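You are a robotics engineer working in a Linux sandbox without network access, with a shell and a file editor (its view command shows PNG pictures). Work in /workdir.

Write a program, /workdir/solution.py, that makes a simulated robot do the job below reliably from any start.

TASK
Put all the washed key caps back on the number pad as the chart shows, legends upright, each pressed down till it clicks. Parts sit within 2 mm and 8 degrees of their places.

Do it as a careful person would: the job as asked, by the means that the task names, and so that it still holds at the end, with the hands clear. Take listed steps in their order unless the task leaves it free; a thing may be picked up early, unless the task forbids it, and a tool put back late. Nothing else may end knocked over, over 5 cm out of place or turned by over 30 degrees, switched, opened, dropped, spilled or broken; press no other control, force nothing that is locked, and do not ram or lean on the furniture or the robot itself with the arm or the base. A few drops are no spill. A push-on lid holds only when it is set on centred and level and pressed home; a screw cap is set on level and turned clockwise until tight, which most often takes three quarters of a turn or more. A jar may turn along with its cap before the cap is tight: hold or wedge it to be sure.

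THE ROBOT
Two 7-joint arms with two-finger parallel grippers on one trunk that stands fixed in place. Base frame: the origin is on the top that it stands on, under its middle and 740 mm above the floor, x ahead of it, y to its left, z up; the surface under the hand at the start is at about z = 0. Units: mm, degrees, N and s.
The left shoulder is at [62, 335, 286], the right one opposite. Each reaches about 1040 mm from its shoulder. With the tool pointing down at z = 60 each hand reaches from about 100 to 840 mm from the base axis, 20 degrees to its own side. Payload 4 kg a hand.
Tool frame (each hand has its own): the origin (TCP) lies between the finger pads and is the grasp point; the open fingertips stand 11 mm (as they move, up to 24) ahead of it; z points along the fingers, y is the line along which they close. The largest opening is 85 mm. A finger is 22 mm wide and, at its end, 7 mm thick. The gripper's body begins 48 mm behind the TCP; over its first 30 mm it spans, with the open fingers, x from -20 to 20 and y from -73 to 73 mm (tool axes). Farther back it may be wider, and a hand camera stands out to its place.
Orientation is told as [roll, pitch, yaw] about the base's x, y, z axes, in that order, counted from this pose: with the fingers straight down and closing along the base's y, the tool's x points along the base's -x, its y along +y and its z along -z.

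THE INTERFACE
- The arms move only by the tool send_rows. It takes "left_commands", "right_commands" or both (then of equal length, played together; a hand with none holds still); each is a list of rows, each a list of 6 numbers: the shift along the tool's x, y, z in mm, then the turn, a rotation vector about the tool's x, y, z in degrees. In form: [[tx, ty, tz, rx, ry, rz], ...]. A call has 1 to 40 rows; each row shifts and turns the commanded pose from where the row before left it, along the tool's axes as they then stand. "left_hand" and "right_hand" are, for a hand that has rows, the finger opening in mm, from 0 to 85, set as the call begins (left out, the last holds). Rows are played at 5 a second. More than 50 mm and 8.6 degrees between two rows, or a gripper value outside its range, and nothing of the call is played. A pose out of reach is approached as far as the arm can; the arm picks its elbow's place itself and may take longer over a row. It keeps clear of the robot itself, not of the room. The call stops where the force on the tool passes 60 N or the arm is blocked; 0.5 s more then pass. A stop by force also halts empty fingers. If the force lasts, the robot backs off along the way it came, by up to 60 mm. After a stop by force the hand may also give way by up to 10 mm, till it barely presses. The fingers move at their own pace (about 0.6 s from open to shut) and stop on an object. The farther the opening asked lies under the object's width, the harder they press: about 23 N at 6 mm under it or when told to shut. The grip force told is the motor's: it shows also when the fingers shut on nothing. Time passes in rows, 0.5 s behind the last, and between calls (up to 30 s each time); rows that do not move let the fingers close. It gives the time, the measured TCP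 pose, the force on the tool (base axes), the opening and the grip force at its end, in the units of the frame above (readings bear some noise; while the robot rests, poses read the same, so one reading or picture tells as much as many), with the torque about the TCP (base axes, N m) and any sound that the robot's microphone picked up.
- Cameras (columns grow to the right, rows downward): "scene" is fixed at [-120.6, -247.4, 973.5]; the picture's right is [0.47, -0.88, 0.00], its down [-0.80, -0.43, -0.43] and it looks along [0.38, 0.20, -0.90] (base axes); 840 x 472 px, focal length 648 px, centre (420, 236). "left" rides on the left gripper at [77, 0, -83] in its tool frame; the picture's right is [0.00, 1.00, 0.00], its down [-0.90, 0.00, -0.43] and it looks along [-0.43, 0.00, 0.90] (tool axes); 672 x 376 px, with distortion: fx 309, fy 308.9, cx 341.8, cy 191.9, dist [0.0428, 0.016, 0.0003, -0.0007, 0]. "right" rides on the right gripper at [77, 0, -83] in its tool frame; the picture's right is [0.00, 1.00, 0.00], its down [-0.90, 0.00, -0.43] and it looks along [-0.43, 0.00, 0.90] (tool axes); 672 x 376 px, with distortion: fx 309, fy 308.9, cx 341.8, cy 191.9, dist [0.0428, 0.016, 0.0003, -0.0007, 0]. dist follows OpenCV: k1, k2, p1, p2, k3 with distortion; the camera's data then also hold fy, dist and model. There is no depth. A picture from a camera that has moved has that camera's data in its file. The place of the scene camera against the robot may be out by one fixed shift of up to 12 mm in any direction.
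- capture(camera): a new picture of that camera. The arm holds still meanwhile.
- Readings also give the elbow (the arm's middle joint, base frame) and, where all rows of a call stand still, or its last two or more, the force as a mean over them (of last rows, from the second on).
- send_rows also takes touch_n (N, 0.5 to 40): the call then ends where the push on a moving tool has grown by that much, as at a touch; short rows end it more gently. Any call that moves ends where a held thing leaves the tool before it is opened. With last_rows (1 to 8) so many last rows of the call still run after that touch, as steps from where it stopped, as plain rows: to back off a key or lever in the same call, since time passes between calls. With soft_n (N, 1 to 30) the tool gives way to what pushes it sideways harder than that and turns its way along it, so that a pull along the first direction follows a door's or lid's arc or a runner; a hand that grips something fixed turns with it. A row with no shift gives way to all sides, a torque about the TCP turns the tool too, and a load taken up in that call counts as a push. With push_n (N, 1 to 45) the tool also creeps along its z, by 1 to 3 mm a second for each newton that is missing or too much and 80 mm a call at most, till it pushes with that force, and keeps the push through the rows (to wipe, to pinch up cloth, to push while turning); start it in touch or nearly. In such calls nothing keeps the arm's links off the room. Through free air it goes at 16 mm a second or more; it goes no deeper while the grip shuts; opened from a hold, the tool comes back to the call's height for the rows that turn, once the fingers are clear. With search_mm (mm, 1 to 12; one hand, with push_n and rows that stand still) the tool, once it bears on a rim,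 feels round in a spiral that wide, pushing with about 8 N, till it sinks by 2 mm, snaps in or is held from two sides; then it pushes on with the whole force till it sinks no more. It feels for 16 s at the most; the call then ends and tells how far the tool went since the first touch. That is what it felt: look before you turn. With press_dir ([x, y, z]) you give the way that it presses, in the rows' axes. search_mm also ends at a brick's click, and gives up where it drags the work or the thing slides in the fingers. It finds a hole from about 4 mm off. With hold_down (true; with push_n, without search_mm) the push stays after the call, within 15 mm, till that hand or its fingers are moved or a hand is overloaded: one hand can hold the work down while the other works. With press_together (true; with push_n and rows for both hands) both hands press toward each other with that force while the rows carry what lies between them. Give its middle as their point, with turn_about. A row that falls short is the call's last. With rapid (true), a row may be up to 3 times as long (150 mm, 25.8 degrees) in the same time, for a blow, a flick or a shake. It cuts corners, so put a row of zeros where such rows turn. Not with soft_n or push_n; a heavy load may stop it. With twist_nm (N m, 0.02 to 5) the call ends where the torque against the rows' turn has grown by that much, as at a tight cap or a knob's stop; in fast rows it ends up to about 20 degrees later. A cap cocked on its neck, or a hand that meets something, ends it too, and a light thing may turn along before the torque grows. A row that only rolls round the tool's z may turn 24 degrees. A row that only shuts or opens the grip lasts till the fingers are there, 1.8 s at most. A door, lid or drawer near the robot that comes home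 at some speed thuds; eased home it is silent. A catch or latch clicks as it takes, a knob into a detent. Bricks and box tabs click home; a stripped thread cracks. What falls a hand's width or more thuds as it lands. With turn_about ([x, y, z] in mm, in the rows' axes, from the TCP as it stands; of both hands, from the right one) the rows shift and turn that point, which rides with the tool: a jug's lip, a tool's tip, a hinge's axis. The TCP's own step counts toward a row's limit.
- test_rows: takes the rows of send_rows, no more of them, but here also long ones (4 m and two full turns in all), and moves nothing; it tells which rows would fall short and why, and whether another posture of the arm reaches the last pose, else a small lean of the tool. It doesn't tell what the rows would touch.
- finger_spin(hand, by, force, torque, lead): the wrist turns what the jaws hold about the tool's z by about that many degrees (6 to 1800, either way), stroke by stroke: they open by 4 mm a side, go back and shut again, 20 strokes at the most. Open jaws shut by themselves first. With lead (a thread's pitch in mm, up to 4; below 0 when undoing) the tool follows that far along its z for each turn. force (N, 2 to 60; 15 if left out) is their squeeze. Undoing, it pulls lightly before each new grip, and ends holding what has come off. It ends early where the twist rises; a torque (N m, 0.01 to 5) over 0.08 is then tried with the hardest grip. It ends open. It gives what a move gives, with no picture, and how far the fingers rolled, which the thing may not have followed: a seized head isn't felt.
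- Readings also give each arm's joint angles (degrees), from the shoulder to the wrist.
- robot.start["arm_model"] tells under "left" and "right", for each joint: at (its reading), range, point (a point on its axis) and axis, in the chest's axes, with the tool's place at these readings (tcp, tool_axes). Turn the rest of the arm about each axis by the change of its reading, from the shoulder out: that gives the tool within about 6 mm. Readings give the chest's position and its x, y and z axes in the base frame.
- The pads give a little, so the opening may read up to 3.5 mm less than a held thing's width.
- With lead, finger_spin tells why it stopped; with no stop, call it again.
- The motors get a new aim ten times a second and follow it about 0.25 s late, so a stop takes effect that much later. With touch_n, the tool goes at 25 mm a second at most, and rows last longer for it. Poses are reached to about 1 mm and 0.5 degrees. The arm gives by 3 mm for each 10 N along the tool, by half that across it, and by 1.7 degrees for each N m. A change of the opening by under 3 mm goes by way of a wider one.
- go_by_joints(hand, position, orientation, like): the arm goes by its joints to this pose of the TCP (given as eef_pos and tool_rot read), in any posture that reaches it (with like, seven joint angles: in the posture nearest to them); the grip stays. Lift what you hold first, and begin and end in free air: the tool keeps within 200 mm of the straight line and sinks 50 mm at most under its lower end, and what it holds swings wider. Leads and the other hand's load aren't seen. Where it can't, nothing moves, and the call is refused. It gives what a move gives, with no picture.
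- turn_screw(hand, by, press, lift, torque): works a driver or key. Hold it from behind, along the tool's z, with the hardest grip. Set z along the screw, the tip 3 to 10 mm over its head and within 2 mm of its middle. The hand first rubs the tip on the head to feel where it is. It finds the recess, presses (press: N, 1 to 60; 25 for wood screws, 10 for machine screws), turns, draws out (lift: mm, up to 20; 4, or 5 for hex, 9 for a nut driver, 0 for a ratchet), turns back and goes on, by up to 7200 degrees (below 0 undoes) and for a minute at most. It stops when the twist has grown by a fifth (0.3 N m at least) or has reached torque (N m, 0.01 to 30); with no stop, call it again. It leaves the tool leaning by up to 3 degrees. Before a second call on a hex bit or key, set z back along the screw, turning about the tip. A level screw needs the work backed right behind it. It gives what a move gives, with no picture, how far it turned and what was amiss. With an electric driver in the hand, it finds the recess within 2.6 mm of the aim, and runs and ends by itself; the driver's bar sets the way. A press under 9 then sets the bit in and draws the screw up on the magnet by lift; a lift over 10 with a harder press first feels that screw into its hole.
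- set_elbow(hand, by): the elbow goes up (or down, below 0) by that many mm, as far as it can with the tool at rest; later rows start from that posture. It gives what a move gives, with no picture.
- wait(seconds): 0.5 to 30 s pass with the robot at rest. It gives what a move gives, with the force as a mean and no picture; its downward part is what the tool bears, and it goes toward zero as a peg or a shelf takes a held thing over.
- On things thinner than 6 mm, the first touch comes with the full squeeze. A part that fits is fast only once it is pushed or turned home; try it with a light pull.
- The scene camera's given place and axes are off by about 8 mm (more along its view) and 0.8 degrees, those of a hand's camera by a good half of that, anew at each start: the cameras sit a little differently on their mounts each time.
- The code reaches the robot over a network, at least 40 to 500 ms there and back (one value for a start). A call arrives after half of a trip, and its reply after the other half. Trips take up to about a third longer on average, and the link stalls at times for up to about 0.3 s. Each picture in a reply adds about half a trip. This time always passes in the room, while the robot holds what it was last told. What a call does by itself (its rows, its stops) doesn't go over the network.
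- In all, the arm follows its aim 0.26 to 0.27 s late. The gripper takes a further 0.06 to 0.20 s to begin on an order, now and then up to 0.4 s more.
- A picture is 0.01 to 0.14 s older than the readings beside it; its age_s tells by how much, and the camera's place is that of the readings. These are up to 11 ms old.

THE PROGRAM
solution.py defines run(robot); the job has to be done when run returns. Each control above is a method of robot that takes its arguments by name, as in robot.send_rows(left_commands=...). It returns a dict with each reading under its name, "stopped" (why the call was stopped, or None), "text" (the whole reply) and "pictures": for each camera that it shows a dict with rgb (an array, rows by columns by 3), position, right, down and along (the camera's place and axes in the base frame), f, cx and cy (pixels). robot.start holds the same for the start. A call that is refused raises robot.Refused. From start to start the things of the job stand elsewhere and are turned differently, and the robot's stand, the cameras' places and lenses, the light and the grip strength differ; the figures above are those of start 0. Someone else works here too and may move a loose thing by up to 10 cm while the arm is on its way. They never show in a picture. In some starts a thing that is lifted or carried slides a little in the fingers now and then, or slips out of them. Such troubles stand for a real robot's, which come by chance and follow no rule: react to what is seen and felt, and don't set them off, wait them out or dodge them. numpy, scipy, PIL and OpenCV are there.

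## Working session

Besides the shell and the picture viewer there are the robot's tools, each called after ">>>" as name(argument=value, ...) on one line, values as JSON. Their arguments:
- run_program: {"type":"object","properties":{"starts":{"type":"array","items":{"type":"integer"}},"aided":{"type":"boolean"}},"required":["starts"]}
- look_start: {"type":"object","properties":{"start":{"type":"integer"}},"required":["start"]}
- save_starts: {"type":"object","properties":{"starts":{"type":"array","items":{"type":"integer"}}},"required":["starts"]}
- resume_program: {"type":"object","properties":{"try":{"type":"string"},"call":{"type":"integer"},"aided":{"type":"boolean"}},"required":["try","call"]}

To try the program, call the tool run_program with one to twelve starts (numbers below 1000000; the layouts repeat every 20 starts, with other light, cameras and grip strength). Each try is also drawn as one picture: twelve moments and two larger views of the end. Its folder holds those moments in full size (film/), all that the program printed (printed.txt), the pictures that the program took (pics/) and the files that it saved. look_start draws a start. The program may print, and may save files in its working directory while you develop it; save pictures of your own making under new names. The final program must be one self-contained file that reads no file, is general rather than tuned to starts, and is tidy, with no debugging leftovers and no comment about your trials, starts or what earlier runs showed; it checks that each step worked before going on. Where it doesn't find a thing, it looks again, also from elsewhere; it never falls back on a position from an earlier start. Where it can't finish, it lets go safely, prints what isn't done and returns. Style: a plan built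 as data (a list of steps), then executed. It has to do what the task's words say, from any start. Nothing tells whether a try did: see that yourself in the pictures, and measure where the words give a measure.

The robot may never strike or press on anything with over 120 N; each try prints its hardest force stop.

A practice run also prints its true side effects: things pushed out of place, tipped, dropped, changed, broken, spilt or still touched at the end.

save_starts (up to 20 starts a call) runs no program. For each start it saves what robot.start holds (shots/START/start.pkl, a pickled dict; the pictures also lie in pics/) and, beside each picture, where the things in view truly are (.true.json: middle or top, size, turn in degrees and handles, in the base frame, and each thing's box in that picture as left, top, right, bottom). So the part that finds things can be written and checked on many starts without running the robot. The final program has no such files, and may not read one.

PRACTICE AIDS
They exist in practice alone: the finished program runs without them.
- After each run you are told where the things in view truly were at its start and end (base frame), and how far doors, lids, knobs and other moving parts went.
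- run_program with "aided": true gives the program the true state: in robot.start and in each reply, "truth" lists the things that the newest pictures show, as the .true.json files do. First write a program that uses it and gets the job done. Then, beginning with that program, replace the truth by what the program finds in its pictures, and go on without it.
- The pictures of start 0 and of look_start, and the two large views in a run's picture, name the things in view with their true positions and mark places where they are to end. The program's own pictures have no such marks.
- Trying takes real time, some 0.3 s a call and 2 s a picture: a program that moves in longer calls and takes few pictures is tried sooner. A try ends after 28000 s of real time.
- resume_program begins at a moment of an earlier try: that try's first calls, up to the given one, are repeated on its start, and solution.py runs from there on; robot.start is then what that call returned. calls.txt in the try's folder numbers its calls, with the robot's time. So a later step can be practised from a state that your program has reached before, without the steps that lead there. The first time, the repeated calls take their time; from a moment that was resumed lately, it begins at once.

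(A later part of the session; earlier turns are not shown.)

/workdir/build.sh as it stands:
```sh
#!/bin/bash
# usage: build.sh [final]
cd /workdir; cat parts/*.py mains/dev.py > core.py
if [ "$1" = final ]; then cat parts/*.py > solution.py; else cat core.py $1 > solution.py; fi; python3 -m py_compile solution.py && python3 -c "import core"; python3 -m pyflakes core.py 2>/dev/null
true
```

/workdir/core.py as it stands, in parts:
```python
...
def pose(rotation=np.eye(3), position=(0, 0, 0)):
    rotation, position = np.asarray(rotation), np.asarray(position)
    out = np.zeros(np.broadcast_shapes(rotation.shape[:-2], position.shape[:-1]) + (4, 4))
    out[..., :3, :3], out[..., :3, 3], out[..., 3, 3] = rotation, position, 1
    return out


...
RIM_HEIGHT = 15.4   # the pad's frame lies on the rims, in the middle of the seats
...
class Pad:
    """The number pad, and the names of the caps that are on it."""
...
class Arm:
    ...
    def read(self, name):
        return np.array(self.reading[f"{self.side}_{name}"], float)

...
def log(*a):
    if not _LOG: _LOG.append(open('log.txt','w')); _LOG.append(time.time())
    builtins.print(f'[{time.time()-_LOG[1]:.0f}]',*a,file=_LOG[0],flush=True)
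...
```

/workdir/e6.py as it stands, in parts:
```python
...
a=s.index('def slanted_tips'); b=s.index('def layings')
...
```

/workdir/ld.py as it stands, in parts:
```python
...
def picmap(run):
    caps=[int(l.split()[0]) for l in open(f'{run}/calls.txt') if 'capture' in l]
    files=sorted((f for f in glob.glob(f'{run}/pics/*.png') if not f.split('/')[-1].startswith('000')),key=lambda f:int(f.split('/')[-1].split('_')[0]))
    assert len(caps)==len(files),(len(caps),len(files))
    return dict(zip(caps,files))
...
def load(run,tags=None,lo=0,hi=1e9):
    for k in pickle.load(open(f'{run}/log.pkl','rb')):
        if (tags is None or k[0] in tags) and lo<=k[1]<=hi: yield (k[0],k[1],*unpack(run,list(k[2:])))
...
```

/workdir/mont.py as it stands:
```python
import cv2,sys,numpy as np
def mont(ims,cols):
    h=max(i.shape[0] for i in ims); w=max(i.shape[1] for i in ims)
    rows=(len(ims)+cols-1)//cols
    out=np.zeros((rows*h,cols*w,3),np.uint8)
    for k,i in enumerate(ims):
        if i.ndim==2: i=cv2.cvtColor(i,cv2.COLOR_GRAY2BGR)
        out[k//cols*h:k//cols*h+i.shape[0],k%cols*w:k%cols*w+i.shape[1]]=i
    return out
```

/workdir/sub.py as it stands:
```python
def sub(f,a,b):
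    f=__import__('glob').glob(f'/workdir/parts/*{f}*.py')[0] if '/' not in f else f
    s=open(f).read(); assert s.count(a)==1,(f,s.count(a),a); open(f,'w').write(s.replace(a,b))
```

```bash
cd /workdir && cat > t37.py <<'E'
import re,sys,glob,collections
import numpy as np
rows=collections.defaultdict(list)
for f in sorted(glob.glob('runs/02[0-3]_*/log.txt')):
    step=None
    L=open(f).read().split('\n')
    for i,l in enumerate(L):
        m=re.search(r'STEP (\w+)',l)
        if m: step=m.group(1)
        if 'ch_n=' in l:
            F=np.array(re.search(r'F \[([^\]]*)\]',l).group(1).split(),float)
            n=re.search(r'ch_n=([\d.]+)',l).group(1)
            low=re.search(r'lower (\S+)',L[i+1])
            rows[step,n,'TOUCH' in l].append((f[5:-8],re.search(r'#\d+',l).group(0),F,float(low.group(1)) if low else None))
for k,v in sorted(rows.items()):
    N=np.array([np.linalg.norm(x[2]) for x in v])
    print(k,len(v),np.percentile(N,[0,5,25,50,75,95,100]).round(1))
for k in [('pick','3',True),('insert','3',True)]:
    print(k)
    for x in rows[k]: print('  ',*x)
E
python3 t37.py
```

```text
('feel_level', '2.5', True) 57 [0.2 0.4 0.6 0.8 1.1 1.5 1.9]
('find_pad', '3', False) 8 [0.4 0.4 0.8 1.  1.3 1.5 1.5]
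('find_pad', '3', True) 2 [1.3 1.3 1.4 1.4 1.4 1.4 1.4]
('insert', '3', False) 457 [0.1 0.3 0.6 0.9 1.2 1.9 3.2]
('insert', '3', True) 114 [0.1 0.4 0.7 1.  1.3 1.7 2.9]
('lay', '2.5', True) 210 [0.1 0.4 0.7 1.  1.3 1.8 2.1]
('pick', '3', False) 968 [0.1 0.3 0.5 0.7 1.  1.4 2.2]
('pick', '3', True) 6 [0.1 0.3 1.  1.2 1.3 1.5 1.5]
('press', '14', True) 504 [0.2 0.6 1.1 1.4 1.8 2.3 2.8]
('press', '3', True) 504 [0.1 0.4 0.8 1.  1.3 1.7 2.4]
('pick', '3', True)
   020_start11 #1168 [0.1 0.2 1.3] 5.79
   020_start11 #1182 [ 0.1 -0.1  0. ] 3.69
   020_start5 #838 [ 0.1 -0.9 -0.1] 13.0
   022_start79 #260 [0.  0.2 1.5] 4.8
   022_start79 #543 [-1.  -0.5  0.7] 9.16
   023_start117 #651 [0.  1.1 0.3] 7.24
('insert', '3', True)
   020_start11 #144 [ 0.4  0.3 -0.7] 1.25
   020_start11 #206 [ 0.2  0.  -0.4] 1.6
   020_start11 #603 [0.7 0.2 1.4] 3.47
   020_start11 #606 [0.9 0.3 0.4] 2.09
   020_start11 #610 [-1.2 -0.4  0.8] 0.5
   020_start11 #631 [-1.2  0.1  0.6] 1.69
   020_start11 #634 [-1.  -0.4  0.8] 1.92
   020_start12 #416 [ 0.5 -0.1  0.7] 0.05
   020_start12 #562 [-0.5 -0.9  0.5] 1.53
   020_start12 #885 [-0.2  0.7  1.1] 7.15
   020_start12 #888 [0.5 1.1 1. ] 3.09
   020_start12 #891 [-0.4 -0.9  0.5] 3.22
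   020_start12 #894 [ 0.9 -0.8  0.6] 3.6
   020_start12 #897 [-0.1 -0.2  1.1] 3.03
   020_start12 #900 [2.  0.3 1.3] 4.1
   020_start12 #946 [0.2 0.7 0.7] 2.42
   020_start12 #949 [0.6 0.3 1.1] 2.42
   020_start12 #953 [0.8 0.1 1.4] 2.43
   020_start12 #956 [ 1.  -1.2  1.1] 2.63
   020_start12 #959 [-0.3  1.   1.1] 2.26
   020_start12 #962 [ 0.3 -0.3  1. ] 2.77
   020_start12 #1044 [ 0.7 -0.2 -1.3] 1.84
   020_start12 #1066 [-0.2 -0.5 -0.6] 2.24
   020_start12 #1069 [-0.1 -0.6  0.2] 2.71
   020_start12 #1093 [ 0.5 -0.7  0.7] 0.09
   020_start12 #1113 [0.4 0.  0. ] 1.87
   020_start5 #693 [ 0.6 -0.7  0.1] 1.04
   020_start5 #1039 [ 0.  -0.1  0.1] 0.07
   021_start0 #552 [ 0.2 -0.1  0.6] 1.57
   021_start1 #194 [-0.8 -0.4  0.4] -0.12
   021_start1 #236 [-0.2  0.1  0.9] -0.24
   021_start1 #458 [-0.4  0.5  0.4] 0.1
   021_start47 #333 [-0.3 -1.   0.3] 2.22
   021_start47 #379 [0.  1.2 0.3] 1.82
   021_start70 #122 [0.3 0.7 0.7] 0.99
   021_start70 #323 [-0.1  0.2  0.5] 0.2
   021_start70 #412 [1.  1.2 0.6] 0.7
   021_start70 #432 [0.1 0.4 0.1] 0.3
   021_start70 #492 [0.7 0.4 1.7] 0.38
   021_start70 #513 [0.9 0.2 0.4] 0.31
   021_start74 #295 [ 0.8 -0.1 -0.2] 0.93
   021_start74 #431 [-0.3  0.3 -0.5] 0.16
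   022_start68 #636 [-0.3  0.1  0.4] 0.09
   022_start77 #379 [ 0.  -1.  -0.1] 1.31
   022_start77 #418 [-0.8 -0.3  0.2] 0.37
   022_start78 #124 [0.9 0.6 0.4] 1.6
   022_start78 #270 [ 0.3 -0.8  2. ] -0.33
   022_start78 #312 [-0.3 -0.1  0.3] 0.9
   022_start78 #352 [-1.  -0.1  0. ] 0.28
   022_start78 #439 [-0.6  0.4  1. ] -0.19
   022_start79 #123 [ 1.1 -0.6  0.1] 1.3
   022_start79 #147 [-0.1  1.1  1.2] 2.02
   022_start79 #631 [-0.6 -0.1  0.9] -0.09
   022_start79 #670 [-1.7 -0.4  2.3] 0.47
   022_start83 #542 [1.  0.9 0.8] -0.06
   022_start91 #227 [-0.1 -0.1  0.7] -0.01
   022_start91 #370 [-0.7 -0.3 -0.7] 1.73
   022_start91 #411 [ 0.  -0.1  0.3] 0.1
   022_start91 #680 [-0.7 -0.4  0. ] 1.81
   022_start91 #762 [-0.4  0.1 -0.2] 1.61
   022_start93 #245 [-0.1  0.2  1.1] -0.26
   022_start93 #301 [-1.1 -0.6  0.1] 0.92
   022_start93 #344 [-0.8  0.1  0.6] 1.99
   022_start93 #532 [-0.1 -0.3  1.7] 1.01
   022_start96 #166 [-0.1  0.4  0. ] 1.16
   022_start96 #223 [ 0.1 -0.5 -0.2] 1.24
   022_start96 #482 [-0.6  0.1  0.8] -0.06
   023_start100 #166 [-0.5 -0.9  0.4] 1.0
   023_start100 #249 [-0.5 -0.7 -0.1] 1.63
   023_start100 #270 [-0.5 -0.4  1.3] -0.32
   023_start100 #422 [0.6 1.4 0.1] 0.0
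   023_start102 #314 [-0.4  0.1 -0.3] 1.94
   023_start102 #752 [-0.6  0.3  0.8] 0.85
   023_start102 #886 [ 0.2 -0.8  1.1] 0.32
   023_start104 #461 [-0.3 -0.1  0.6] 0.08
   023_start104 #541 [ 0.   0.2 -0.1] 1.88
   023_start105 #388 [-0.8 -0.4  1.5] 0.13
   023_start105 #451 [ 0.8  0.5 -0.2] 0.38
   023_start105 #528 [ 0.8 -0.2  0.4] -0.01
   023_start106 #401 [ 0.3 -0.8  0.1] 1.28
   023_start106 #422 [0.3 0.4 0.5] -0.15
   023_start106 #575 [ 0.4 -0.5  1. ] 0.2
   023_start106 #840 [-0.5 -0.1  1.3] -0.21
   023_start107 #159 [-0.8 -0.6 -0.8] 1.02
   023_start107 #215 [-0.6 -1.3  0.9] 1.74
   023_start107 #235 [-0.1  0.1 -0.9] 1.54
   023_start107 #256 [-0.1  0.4  1. ] 0.45
   023_start107 #277 [0.2 0.3 0.7] 1.1
   023_start107 #496 [ 1.2 -0.2 -0.4] 1.94
   023_start107 #499 [ 1.1  0.  -0.1] 1.89
   023_start107 #623 [ 0.4 -1.1 -0.3] -0.21
   023_start107 #760 [-0.1  0.1  0.4] 0.04
   023_start108 #348 [ 0.2 -0.1 -1. ] -0.91
   023_start109 #420 [ 0.3 -0.1  0.1] 0.44
   023_start109 #444 [ 0.5 -0.3  0.4] 0.43
   023_start109 #558 [ 0.2 -0.7 -0.5] 0.22
   023_start109 #642 [ 0.  -0.2  1. ] 1.72
   023_start109 #645 [0.7 0.1 0.4] 1.28
   023_start115 #247 [ 0.  -0.6 -0.1] 0.35
   023_start115 #493 [-0.4 -0.2  0.3] -0.03
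   023_start115 #596 [-0.1 -0.2 -0.1] 0.7
   023_start117 #142 [ 0.  -0.9 -0.2] 1.55
   023_start117 #253 [1.1 0.4 1.3] -0.2
   023_start117 #422 [ 0.3 -0.1 -0.1] 1.35
   023_start117 #461 [ 0.4 -0.3  0.4] -0.13
   023_start117 #500 [ 0.5 -0.3  0.6] -0.4
   023_start117 #726 [ 0.5  0.  -0.3] 0.08
   023_start118 #124 [ 0.6 -0.6  0.7] 2.5
   023_start118 #277 [-0.4  1.1  0.4] 2.19
   023_start118 #280 [-0.1  0.4  0.5] 2.09
   023_start118 #283 [ 0.7  1.  -0.2] 0.15
   023_start118 #304 [ 0.6 -0.4  0. ] 1.05
   023_start118 #366 [ 0.5 -0.1  0.1] -0.23
   023_start118 #597 [ 0.5 -0.4  0.1] 0.34
```

```bash
cd /workdir && ls runs/022_start79/pics | grep -E "^(0?259|0?542)" ; ls runs/023_start117/pics | grep -E "^0?650"; ls runs/022_start79/pics | head -5; python3 - <<'E'
import glob,cv2,numpy as np
def g(r,n):
    f=[x for x in glob.glob(f'runs/{r}/pics/*.*g') if int(x.split('/')[-1].split('_')[0])==n]
    print(f); return cv2.imread(f[0])
ims=[g('022_start79',259),g('022_start79',542),g('023_start117',650),g('023_start117',644)]
cv2.imwrite('v/a.png',np.vstack([np.hstack(ims[:2]),np.hstack(ims[2:])]))
E
```

```text
259_right.json
259_right.png
000_left.json
000_left.png
000_right.json
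000_right.png
000_scene.json
['runs/022_start79/pics/259_right.png']
[]Traceback (most recent call last):
  File "<stdin>", line 5, in <module>
  File "<stdin>", line 4, in g
IndexError: list index out of range
```

```bash
cd /workdir && cat ld.py; cat t30.py; ls runs/022_start79/pics | wc -l;  ls runs/022_start79/pics | tail -4; grep -nE "^ *(259|260)\b" runs/022_start79/calls.txt | cut -c1-200
```

```text
import pickle,numpy as np,cv2,glob,time,sys
from core import *
from mont import mont
def mkview(d):
    v=View.__new__(View); v.__dict__.update({k:x for k,x in d.items() if k!='png'}); v.rgb=cv2.imdecode(d['png'],-1).astype(np.float32); v.gray=v.rgb.mean(2); v.covered=np.zeros(v.gray.shape,np.uint8); v.glow=0.
    return v.behind(apply(v.tool,finger_hulls(v.gap)))
def load_old(run,tags=None):
    return [(k[0],[mkview(d) for d in k[1]],*k[2:]) for k in pickle.load(open(f'{run}/log.pkl','rb')) if tags is None or k[0] in tags]
import functools
@functools.cache
def picmap(run):
    caps=[int(l.split()[0]) for l in open(f'{run}/calls.txt') if 'capture' in l]
    files=sorted((f for f in glob.glob(f'{run}/pics/*.png') if not f.split('/')[-1].startswith('000')),key=lambda f:int(f.split('/')[-1].split('_')[0]))
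    assert len(caps)==len(files),(len(caps),len(files))
    return dict(zip(caps,files))
def unpack(run,x):
    if isinstance(x,tuple) and isinstance(x[0],str):
        if x[0]=='view':
            v=View.__new__(View); v.__dict__.update(x[1]); v.rgb=cv2.imread(picmap(run)[v.n])[...,::-1].astype(np.float32); v.gray=v.rgb.mean(2); v.covered=cv2.imdecode(x[2],-1); return v
        if x[0]=='cap': return Cap(SHAPES[x[1]],*x[2:]) if len(x)==8 else Cap(SHAPES[x[1]],*x[2:6],0,x[6])
        if x[0]=='pad': return Pad(*x[1:])
    return [unpack(run,y) for y in x] if isinstance(x,list) else x
def load(run,tags=None,lo=0,hi=1e9):
    for k in pickle.load(open(f'{run}/log.pkl','rb')):
        if (tags is None or k[0] in tags) and lo<=k[1]<=hi: yield (k[0],k[1],*unpack(run,list(k[2:])))
def crop(v,p,r=40,z=3):
    u=v.project(np.array(p,float)); im=cv2.getRectSubPix(v.rgb,(2*r,2*r),(float(round(u[0])-0.5),float(round(u[1])-0.5)))
    return np.clip(cv2.resize(im,None,fx=z,fy=z,interpolation=cv2.INTER_CUBIC),0,255).astype(np.uint8)[:,:,::-1].copy(), np.round(u)-r
RUNS=['runs/007_start22','runs/007_start29','runs/008_start24','runs/008_start26','runs/008_start27','runs/008_start33','runs/008_start36']
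def draw(v,cap,r=36,z=4,at=None,label=''):
    shape,cap=cap.shape,cap.pose
    im,o=crop(v,cap[:3,3] if at is None else at,r,z)
    sh=shape.visible(apply(inverse(cap),v.eye[None])[0])
    px=v.project(apply(cap,shape.points[sh]))
    for p,c in zip(px,v.clear(px)): cv2.circle(im,tuple(np.round(((p-o)+0.5)*z-0.5).astype(int)),1,(0,0,255) if c else (255,0,0),-1)
    cv2.putText(im,label,(2,12),0,0.45,(0,255,255),1)
    return im
NAMES=dict(lock='Num Lock',slash='/',star='*',back='Back',seven='7',eight='8',nine='9',minus='-',four='4',five='5',six='6',plus='+',one='1',two='2',three='3',enter='Enter',zero='0',point='Del')
def name_of(t): return NAMES.get(t['name'].split()[0])
class Fake:
    Refused=Exception
    def __init__(s,n): s.start=pickle.load(open(f'shots/{n}/start.pkl','rb'))
def fake_job(n):
    job=Job(Fake(n))
    for arm in job.arms:
        arm.aim=tool_down([320,arm.outward*600,330],arm.outward*90); j,m=arm.kinematics.solve(arm.aim[None]); assert m[0]>5,m
        arm.reading=dict(arm.reading); arm.reading[arm.side+'_elbow']=arm.kinematics.place(j)[1][0]; arm.reading[arm.side+'_joint angles']=j[0]; arm.note_spine(); arm.calibrated=True
    job.active=job.arms[1]
    return job
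from ld import *
from mc import scene
ims=[]
for a in sys.argv[1:]:
    run,x,y,k=a.split(':'); run=glob.glob('runs/'+run)[0]
    K=[q for q in load(run,['identify']) if np.linalg.norm(q[3].centre[:2]-[float(x),float(y)])<5]
    _,n,views,cap,place,pad=K[int(k)]; job=scene(run)
    for v in views[:3]:
        im,o=crop(v,cap.centre,90,2.4)
        for b in [*job.mats,pad.body(-2.5)]:
            c=b.corners(); top=c[[1,3,7,5]]
            pts=np.vstack([np.linspace(top[i],top[(i+1)%4],20) for i in range(4)])
            cv2.polylines(im,[np.int32((v.project(pts)-o)*2.4)],True,(0,255,255),1)
        ims.append(im)
    ims+=[np.zeros((2,2,3),np.uint8)]*(-len(ims)%3)
    print(n,[(m.pose[:2,3].round(1),m.half.round(1)) for m in job.mats])
cv2.imwrite('v/a.png',mont(ims,3))
408
903_right.json
903_right.png
905_right.json
905_right.png
259:259 765.9 s capture
260:260 770.2 s send_rows
```

```bash
cd /workdir && python3 - <<'E'
from ld import *
def g(r,n): return cv2.imread(picmap('runs/'+r)[n])
ims=[g('022_start79',259),g('022_start79',542),g('023_start117',650),g('023_start117',644)]
cv2.imwrite('v/a.png',np.vstack([np.hstack(ims[:2]),np.hstack(ims[2:])]))
E
```

```text
(no output)
```

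View /workdir/v/a.png

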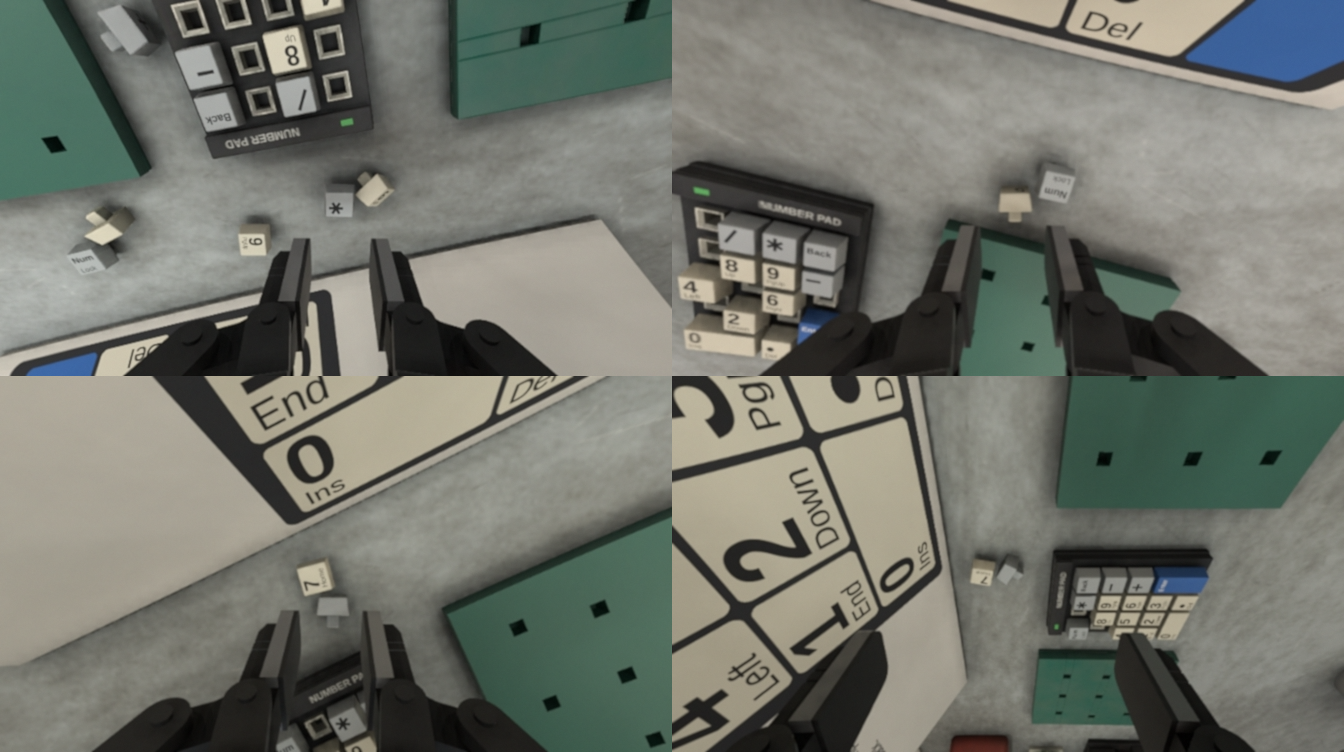

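```bash
cd /workdir && python3 - <<'E'
import cv2,numpy as np,glob,pickle
ims=[]
for n in range(20):
    s=pickle.load(open(f'shots/{n}/start.pkl','rb'))
    im=s['pictures']['scene']['rgb'][...,::-1].copy()
    im=cv2.resize(im[:330,60:720],None,fx=0.75,fy=0.75,interpolation=cv2.INTER_AREA); cv2.putText(im,str(n),(4,20),0,0.7,(0,0,255),2); ims.append(im)
cv2.imwrite('v/a.png',np.vstack([np.hstack(ims[i:i+4]) for i in range(0,20,4)]))
E
cat t14.py
```

```text
from ld import *
np.set_printoptions(suppress=True,precision=1,linewidth=200)
ims=[]
for run in sys.argv[1:]:
    ks=[k for k in load(run,['track']) if k[4] and len(k[3].seated)>=15 and sum(k[3].check(k[2]).values())>=17][-2:]
    for k in ks:
        v,pad=k[2][0],k[3]; out=[]
        for n in pad.seated:
            c=fit_cap([v],pad.cap(n),(1,1,0.1,0.3,0.3,10)); d=untwist(inverse(pad.cap(n).pose)@c.pose)
            out.append(f'{n}:({d[0]:.1f},{d[1]:.1f},{d[5]:.1f})')
        print(run,k[1],' '.join(out))
        g=np.stack(np.meshgrid(np.arange(-45,45,1/6),np.arange(55,-55,-1/6)),-1); P=apply(pad.pose,at_height(g,SEATED+CAP_TOP).reshape(-1,3)).reshape(*g.shape[:2],3)
        ims.append(np.uint8(np.clip(v.sample(P,v.rgb),0,255))[...,::-1])
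cv2.imwrite('v/a.png',mont(ims,4))
```

View /workdir/v/a.png

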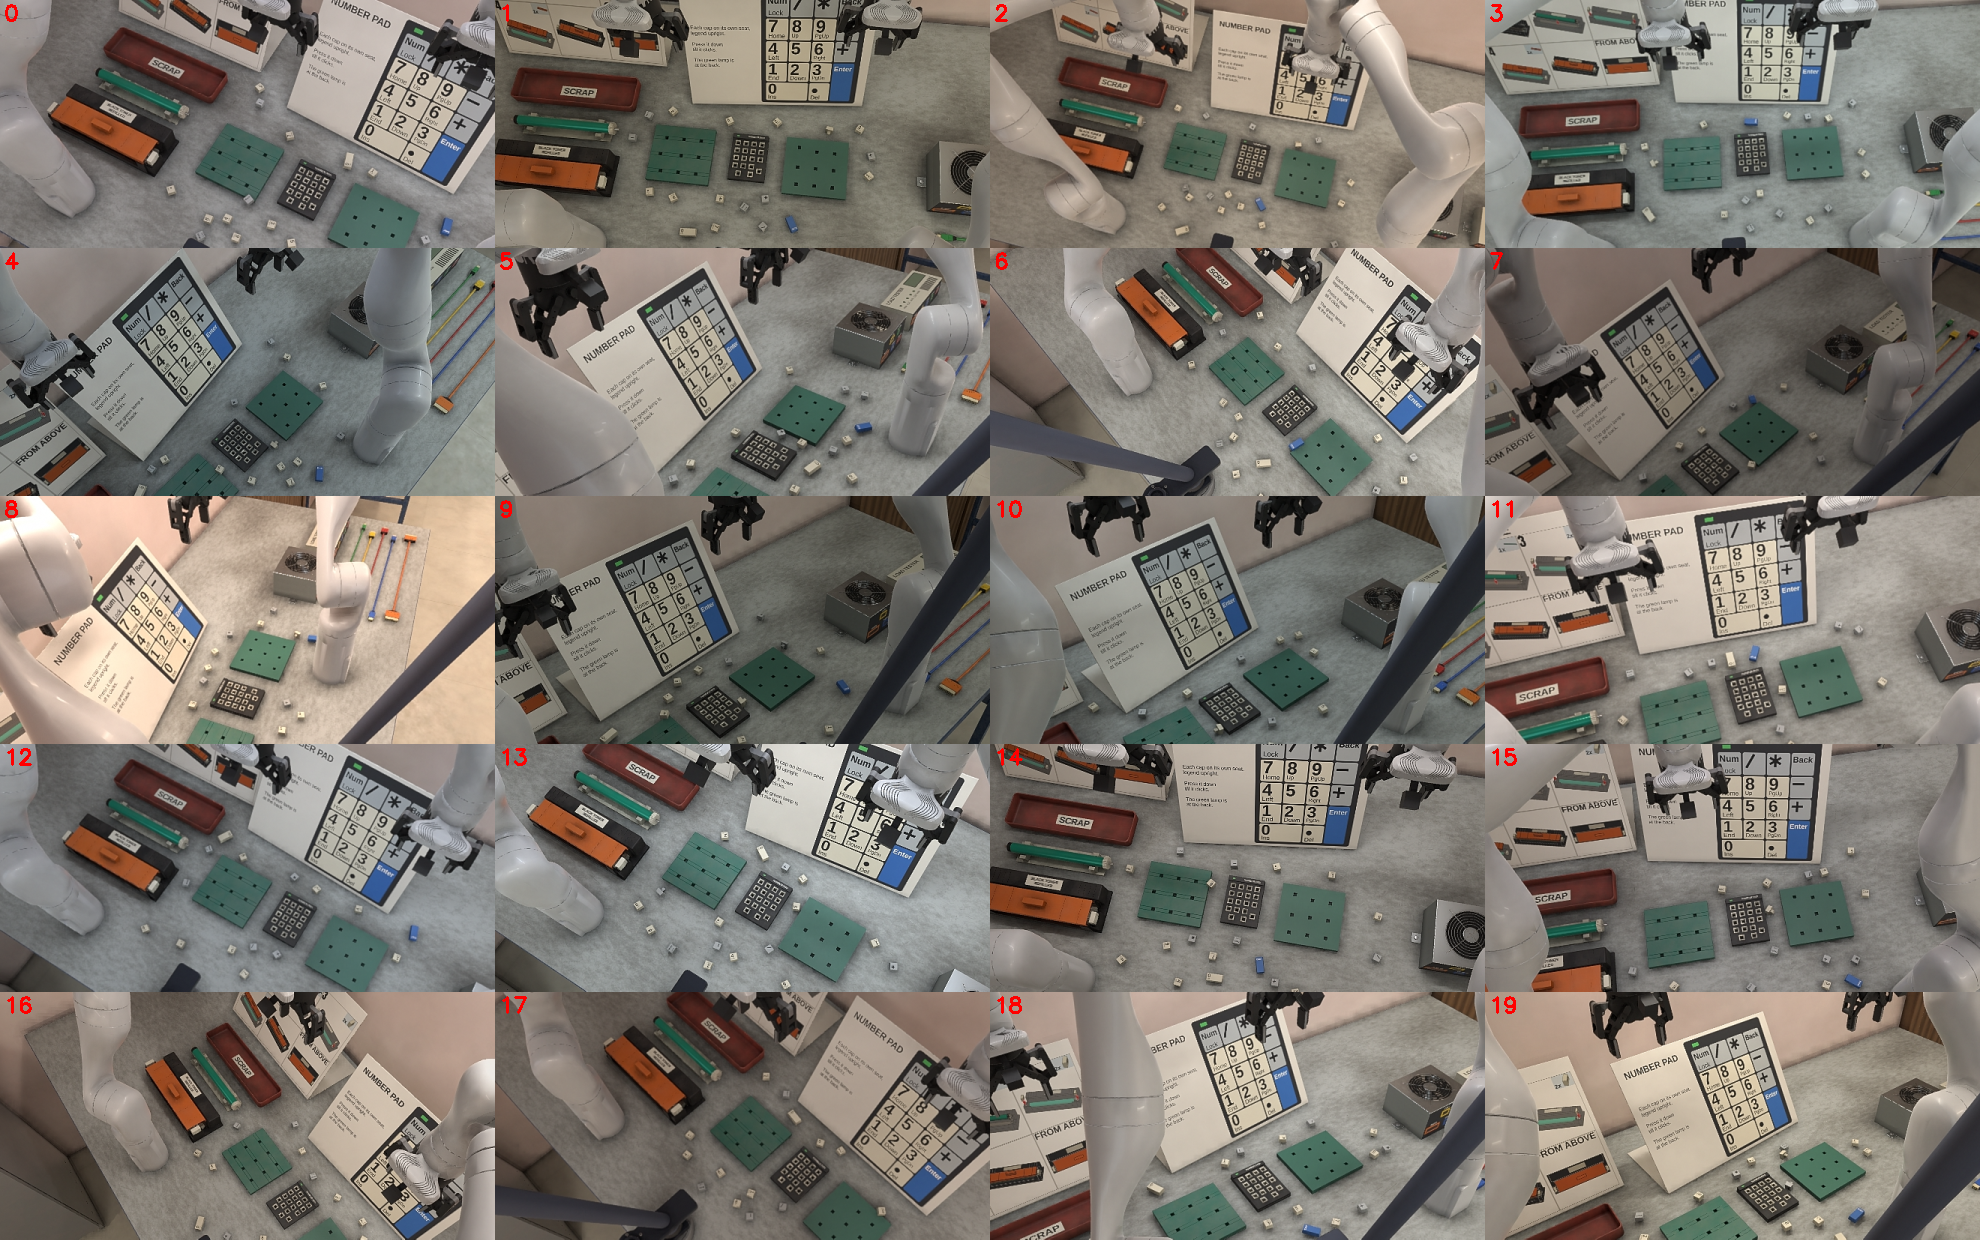

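```bash
cd /workdir && python3 - <<'E'
from sub import sub
sub('80_job','''MOST_ROUNDS = 7
''','''MOST_ROUNDS = 7
SEARCH_CENTRE = (330, 0, RIM_HEIGHT)    # the search for the pad spreads out from the middle of both arms' reach
''')
sub('80_job','Pad(pose(position=(330, 0, RIM_HEIGHT)))','Pad(pose(position=SEARCH_CENTRE))')
E
./build.sh && awk 'length>120' parts/[0-8]*.py | head
```

```text
(no output)
```

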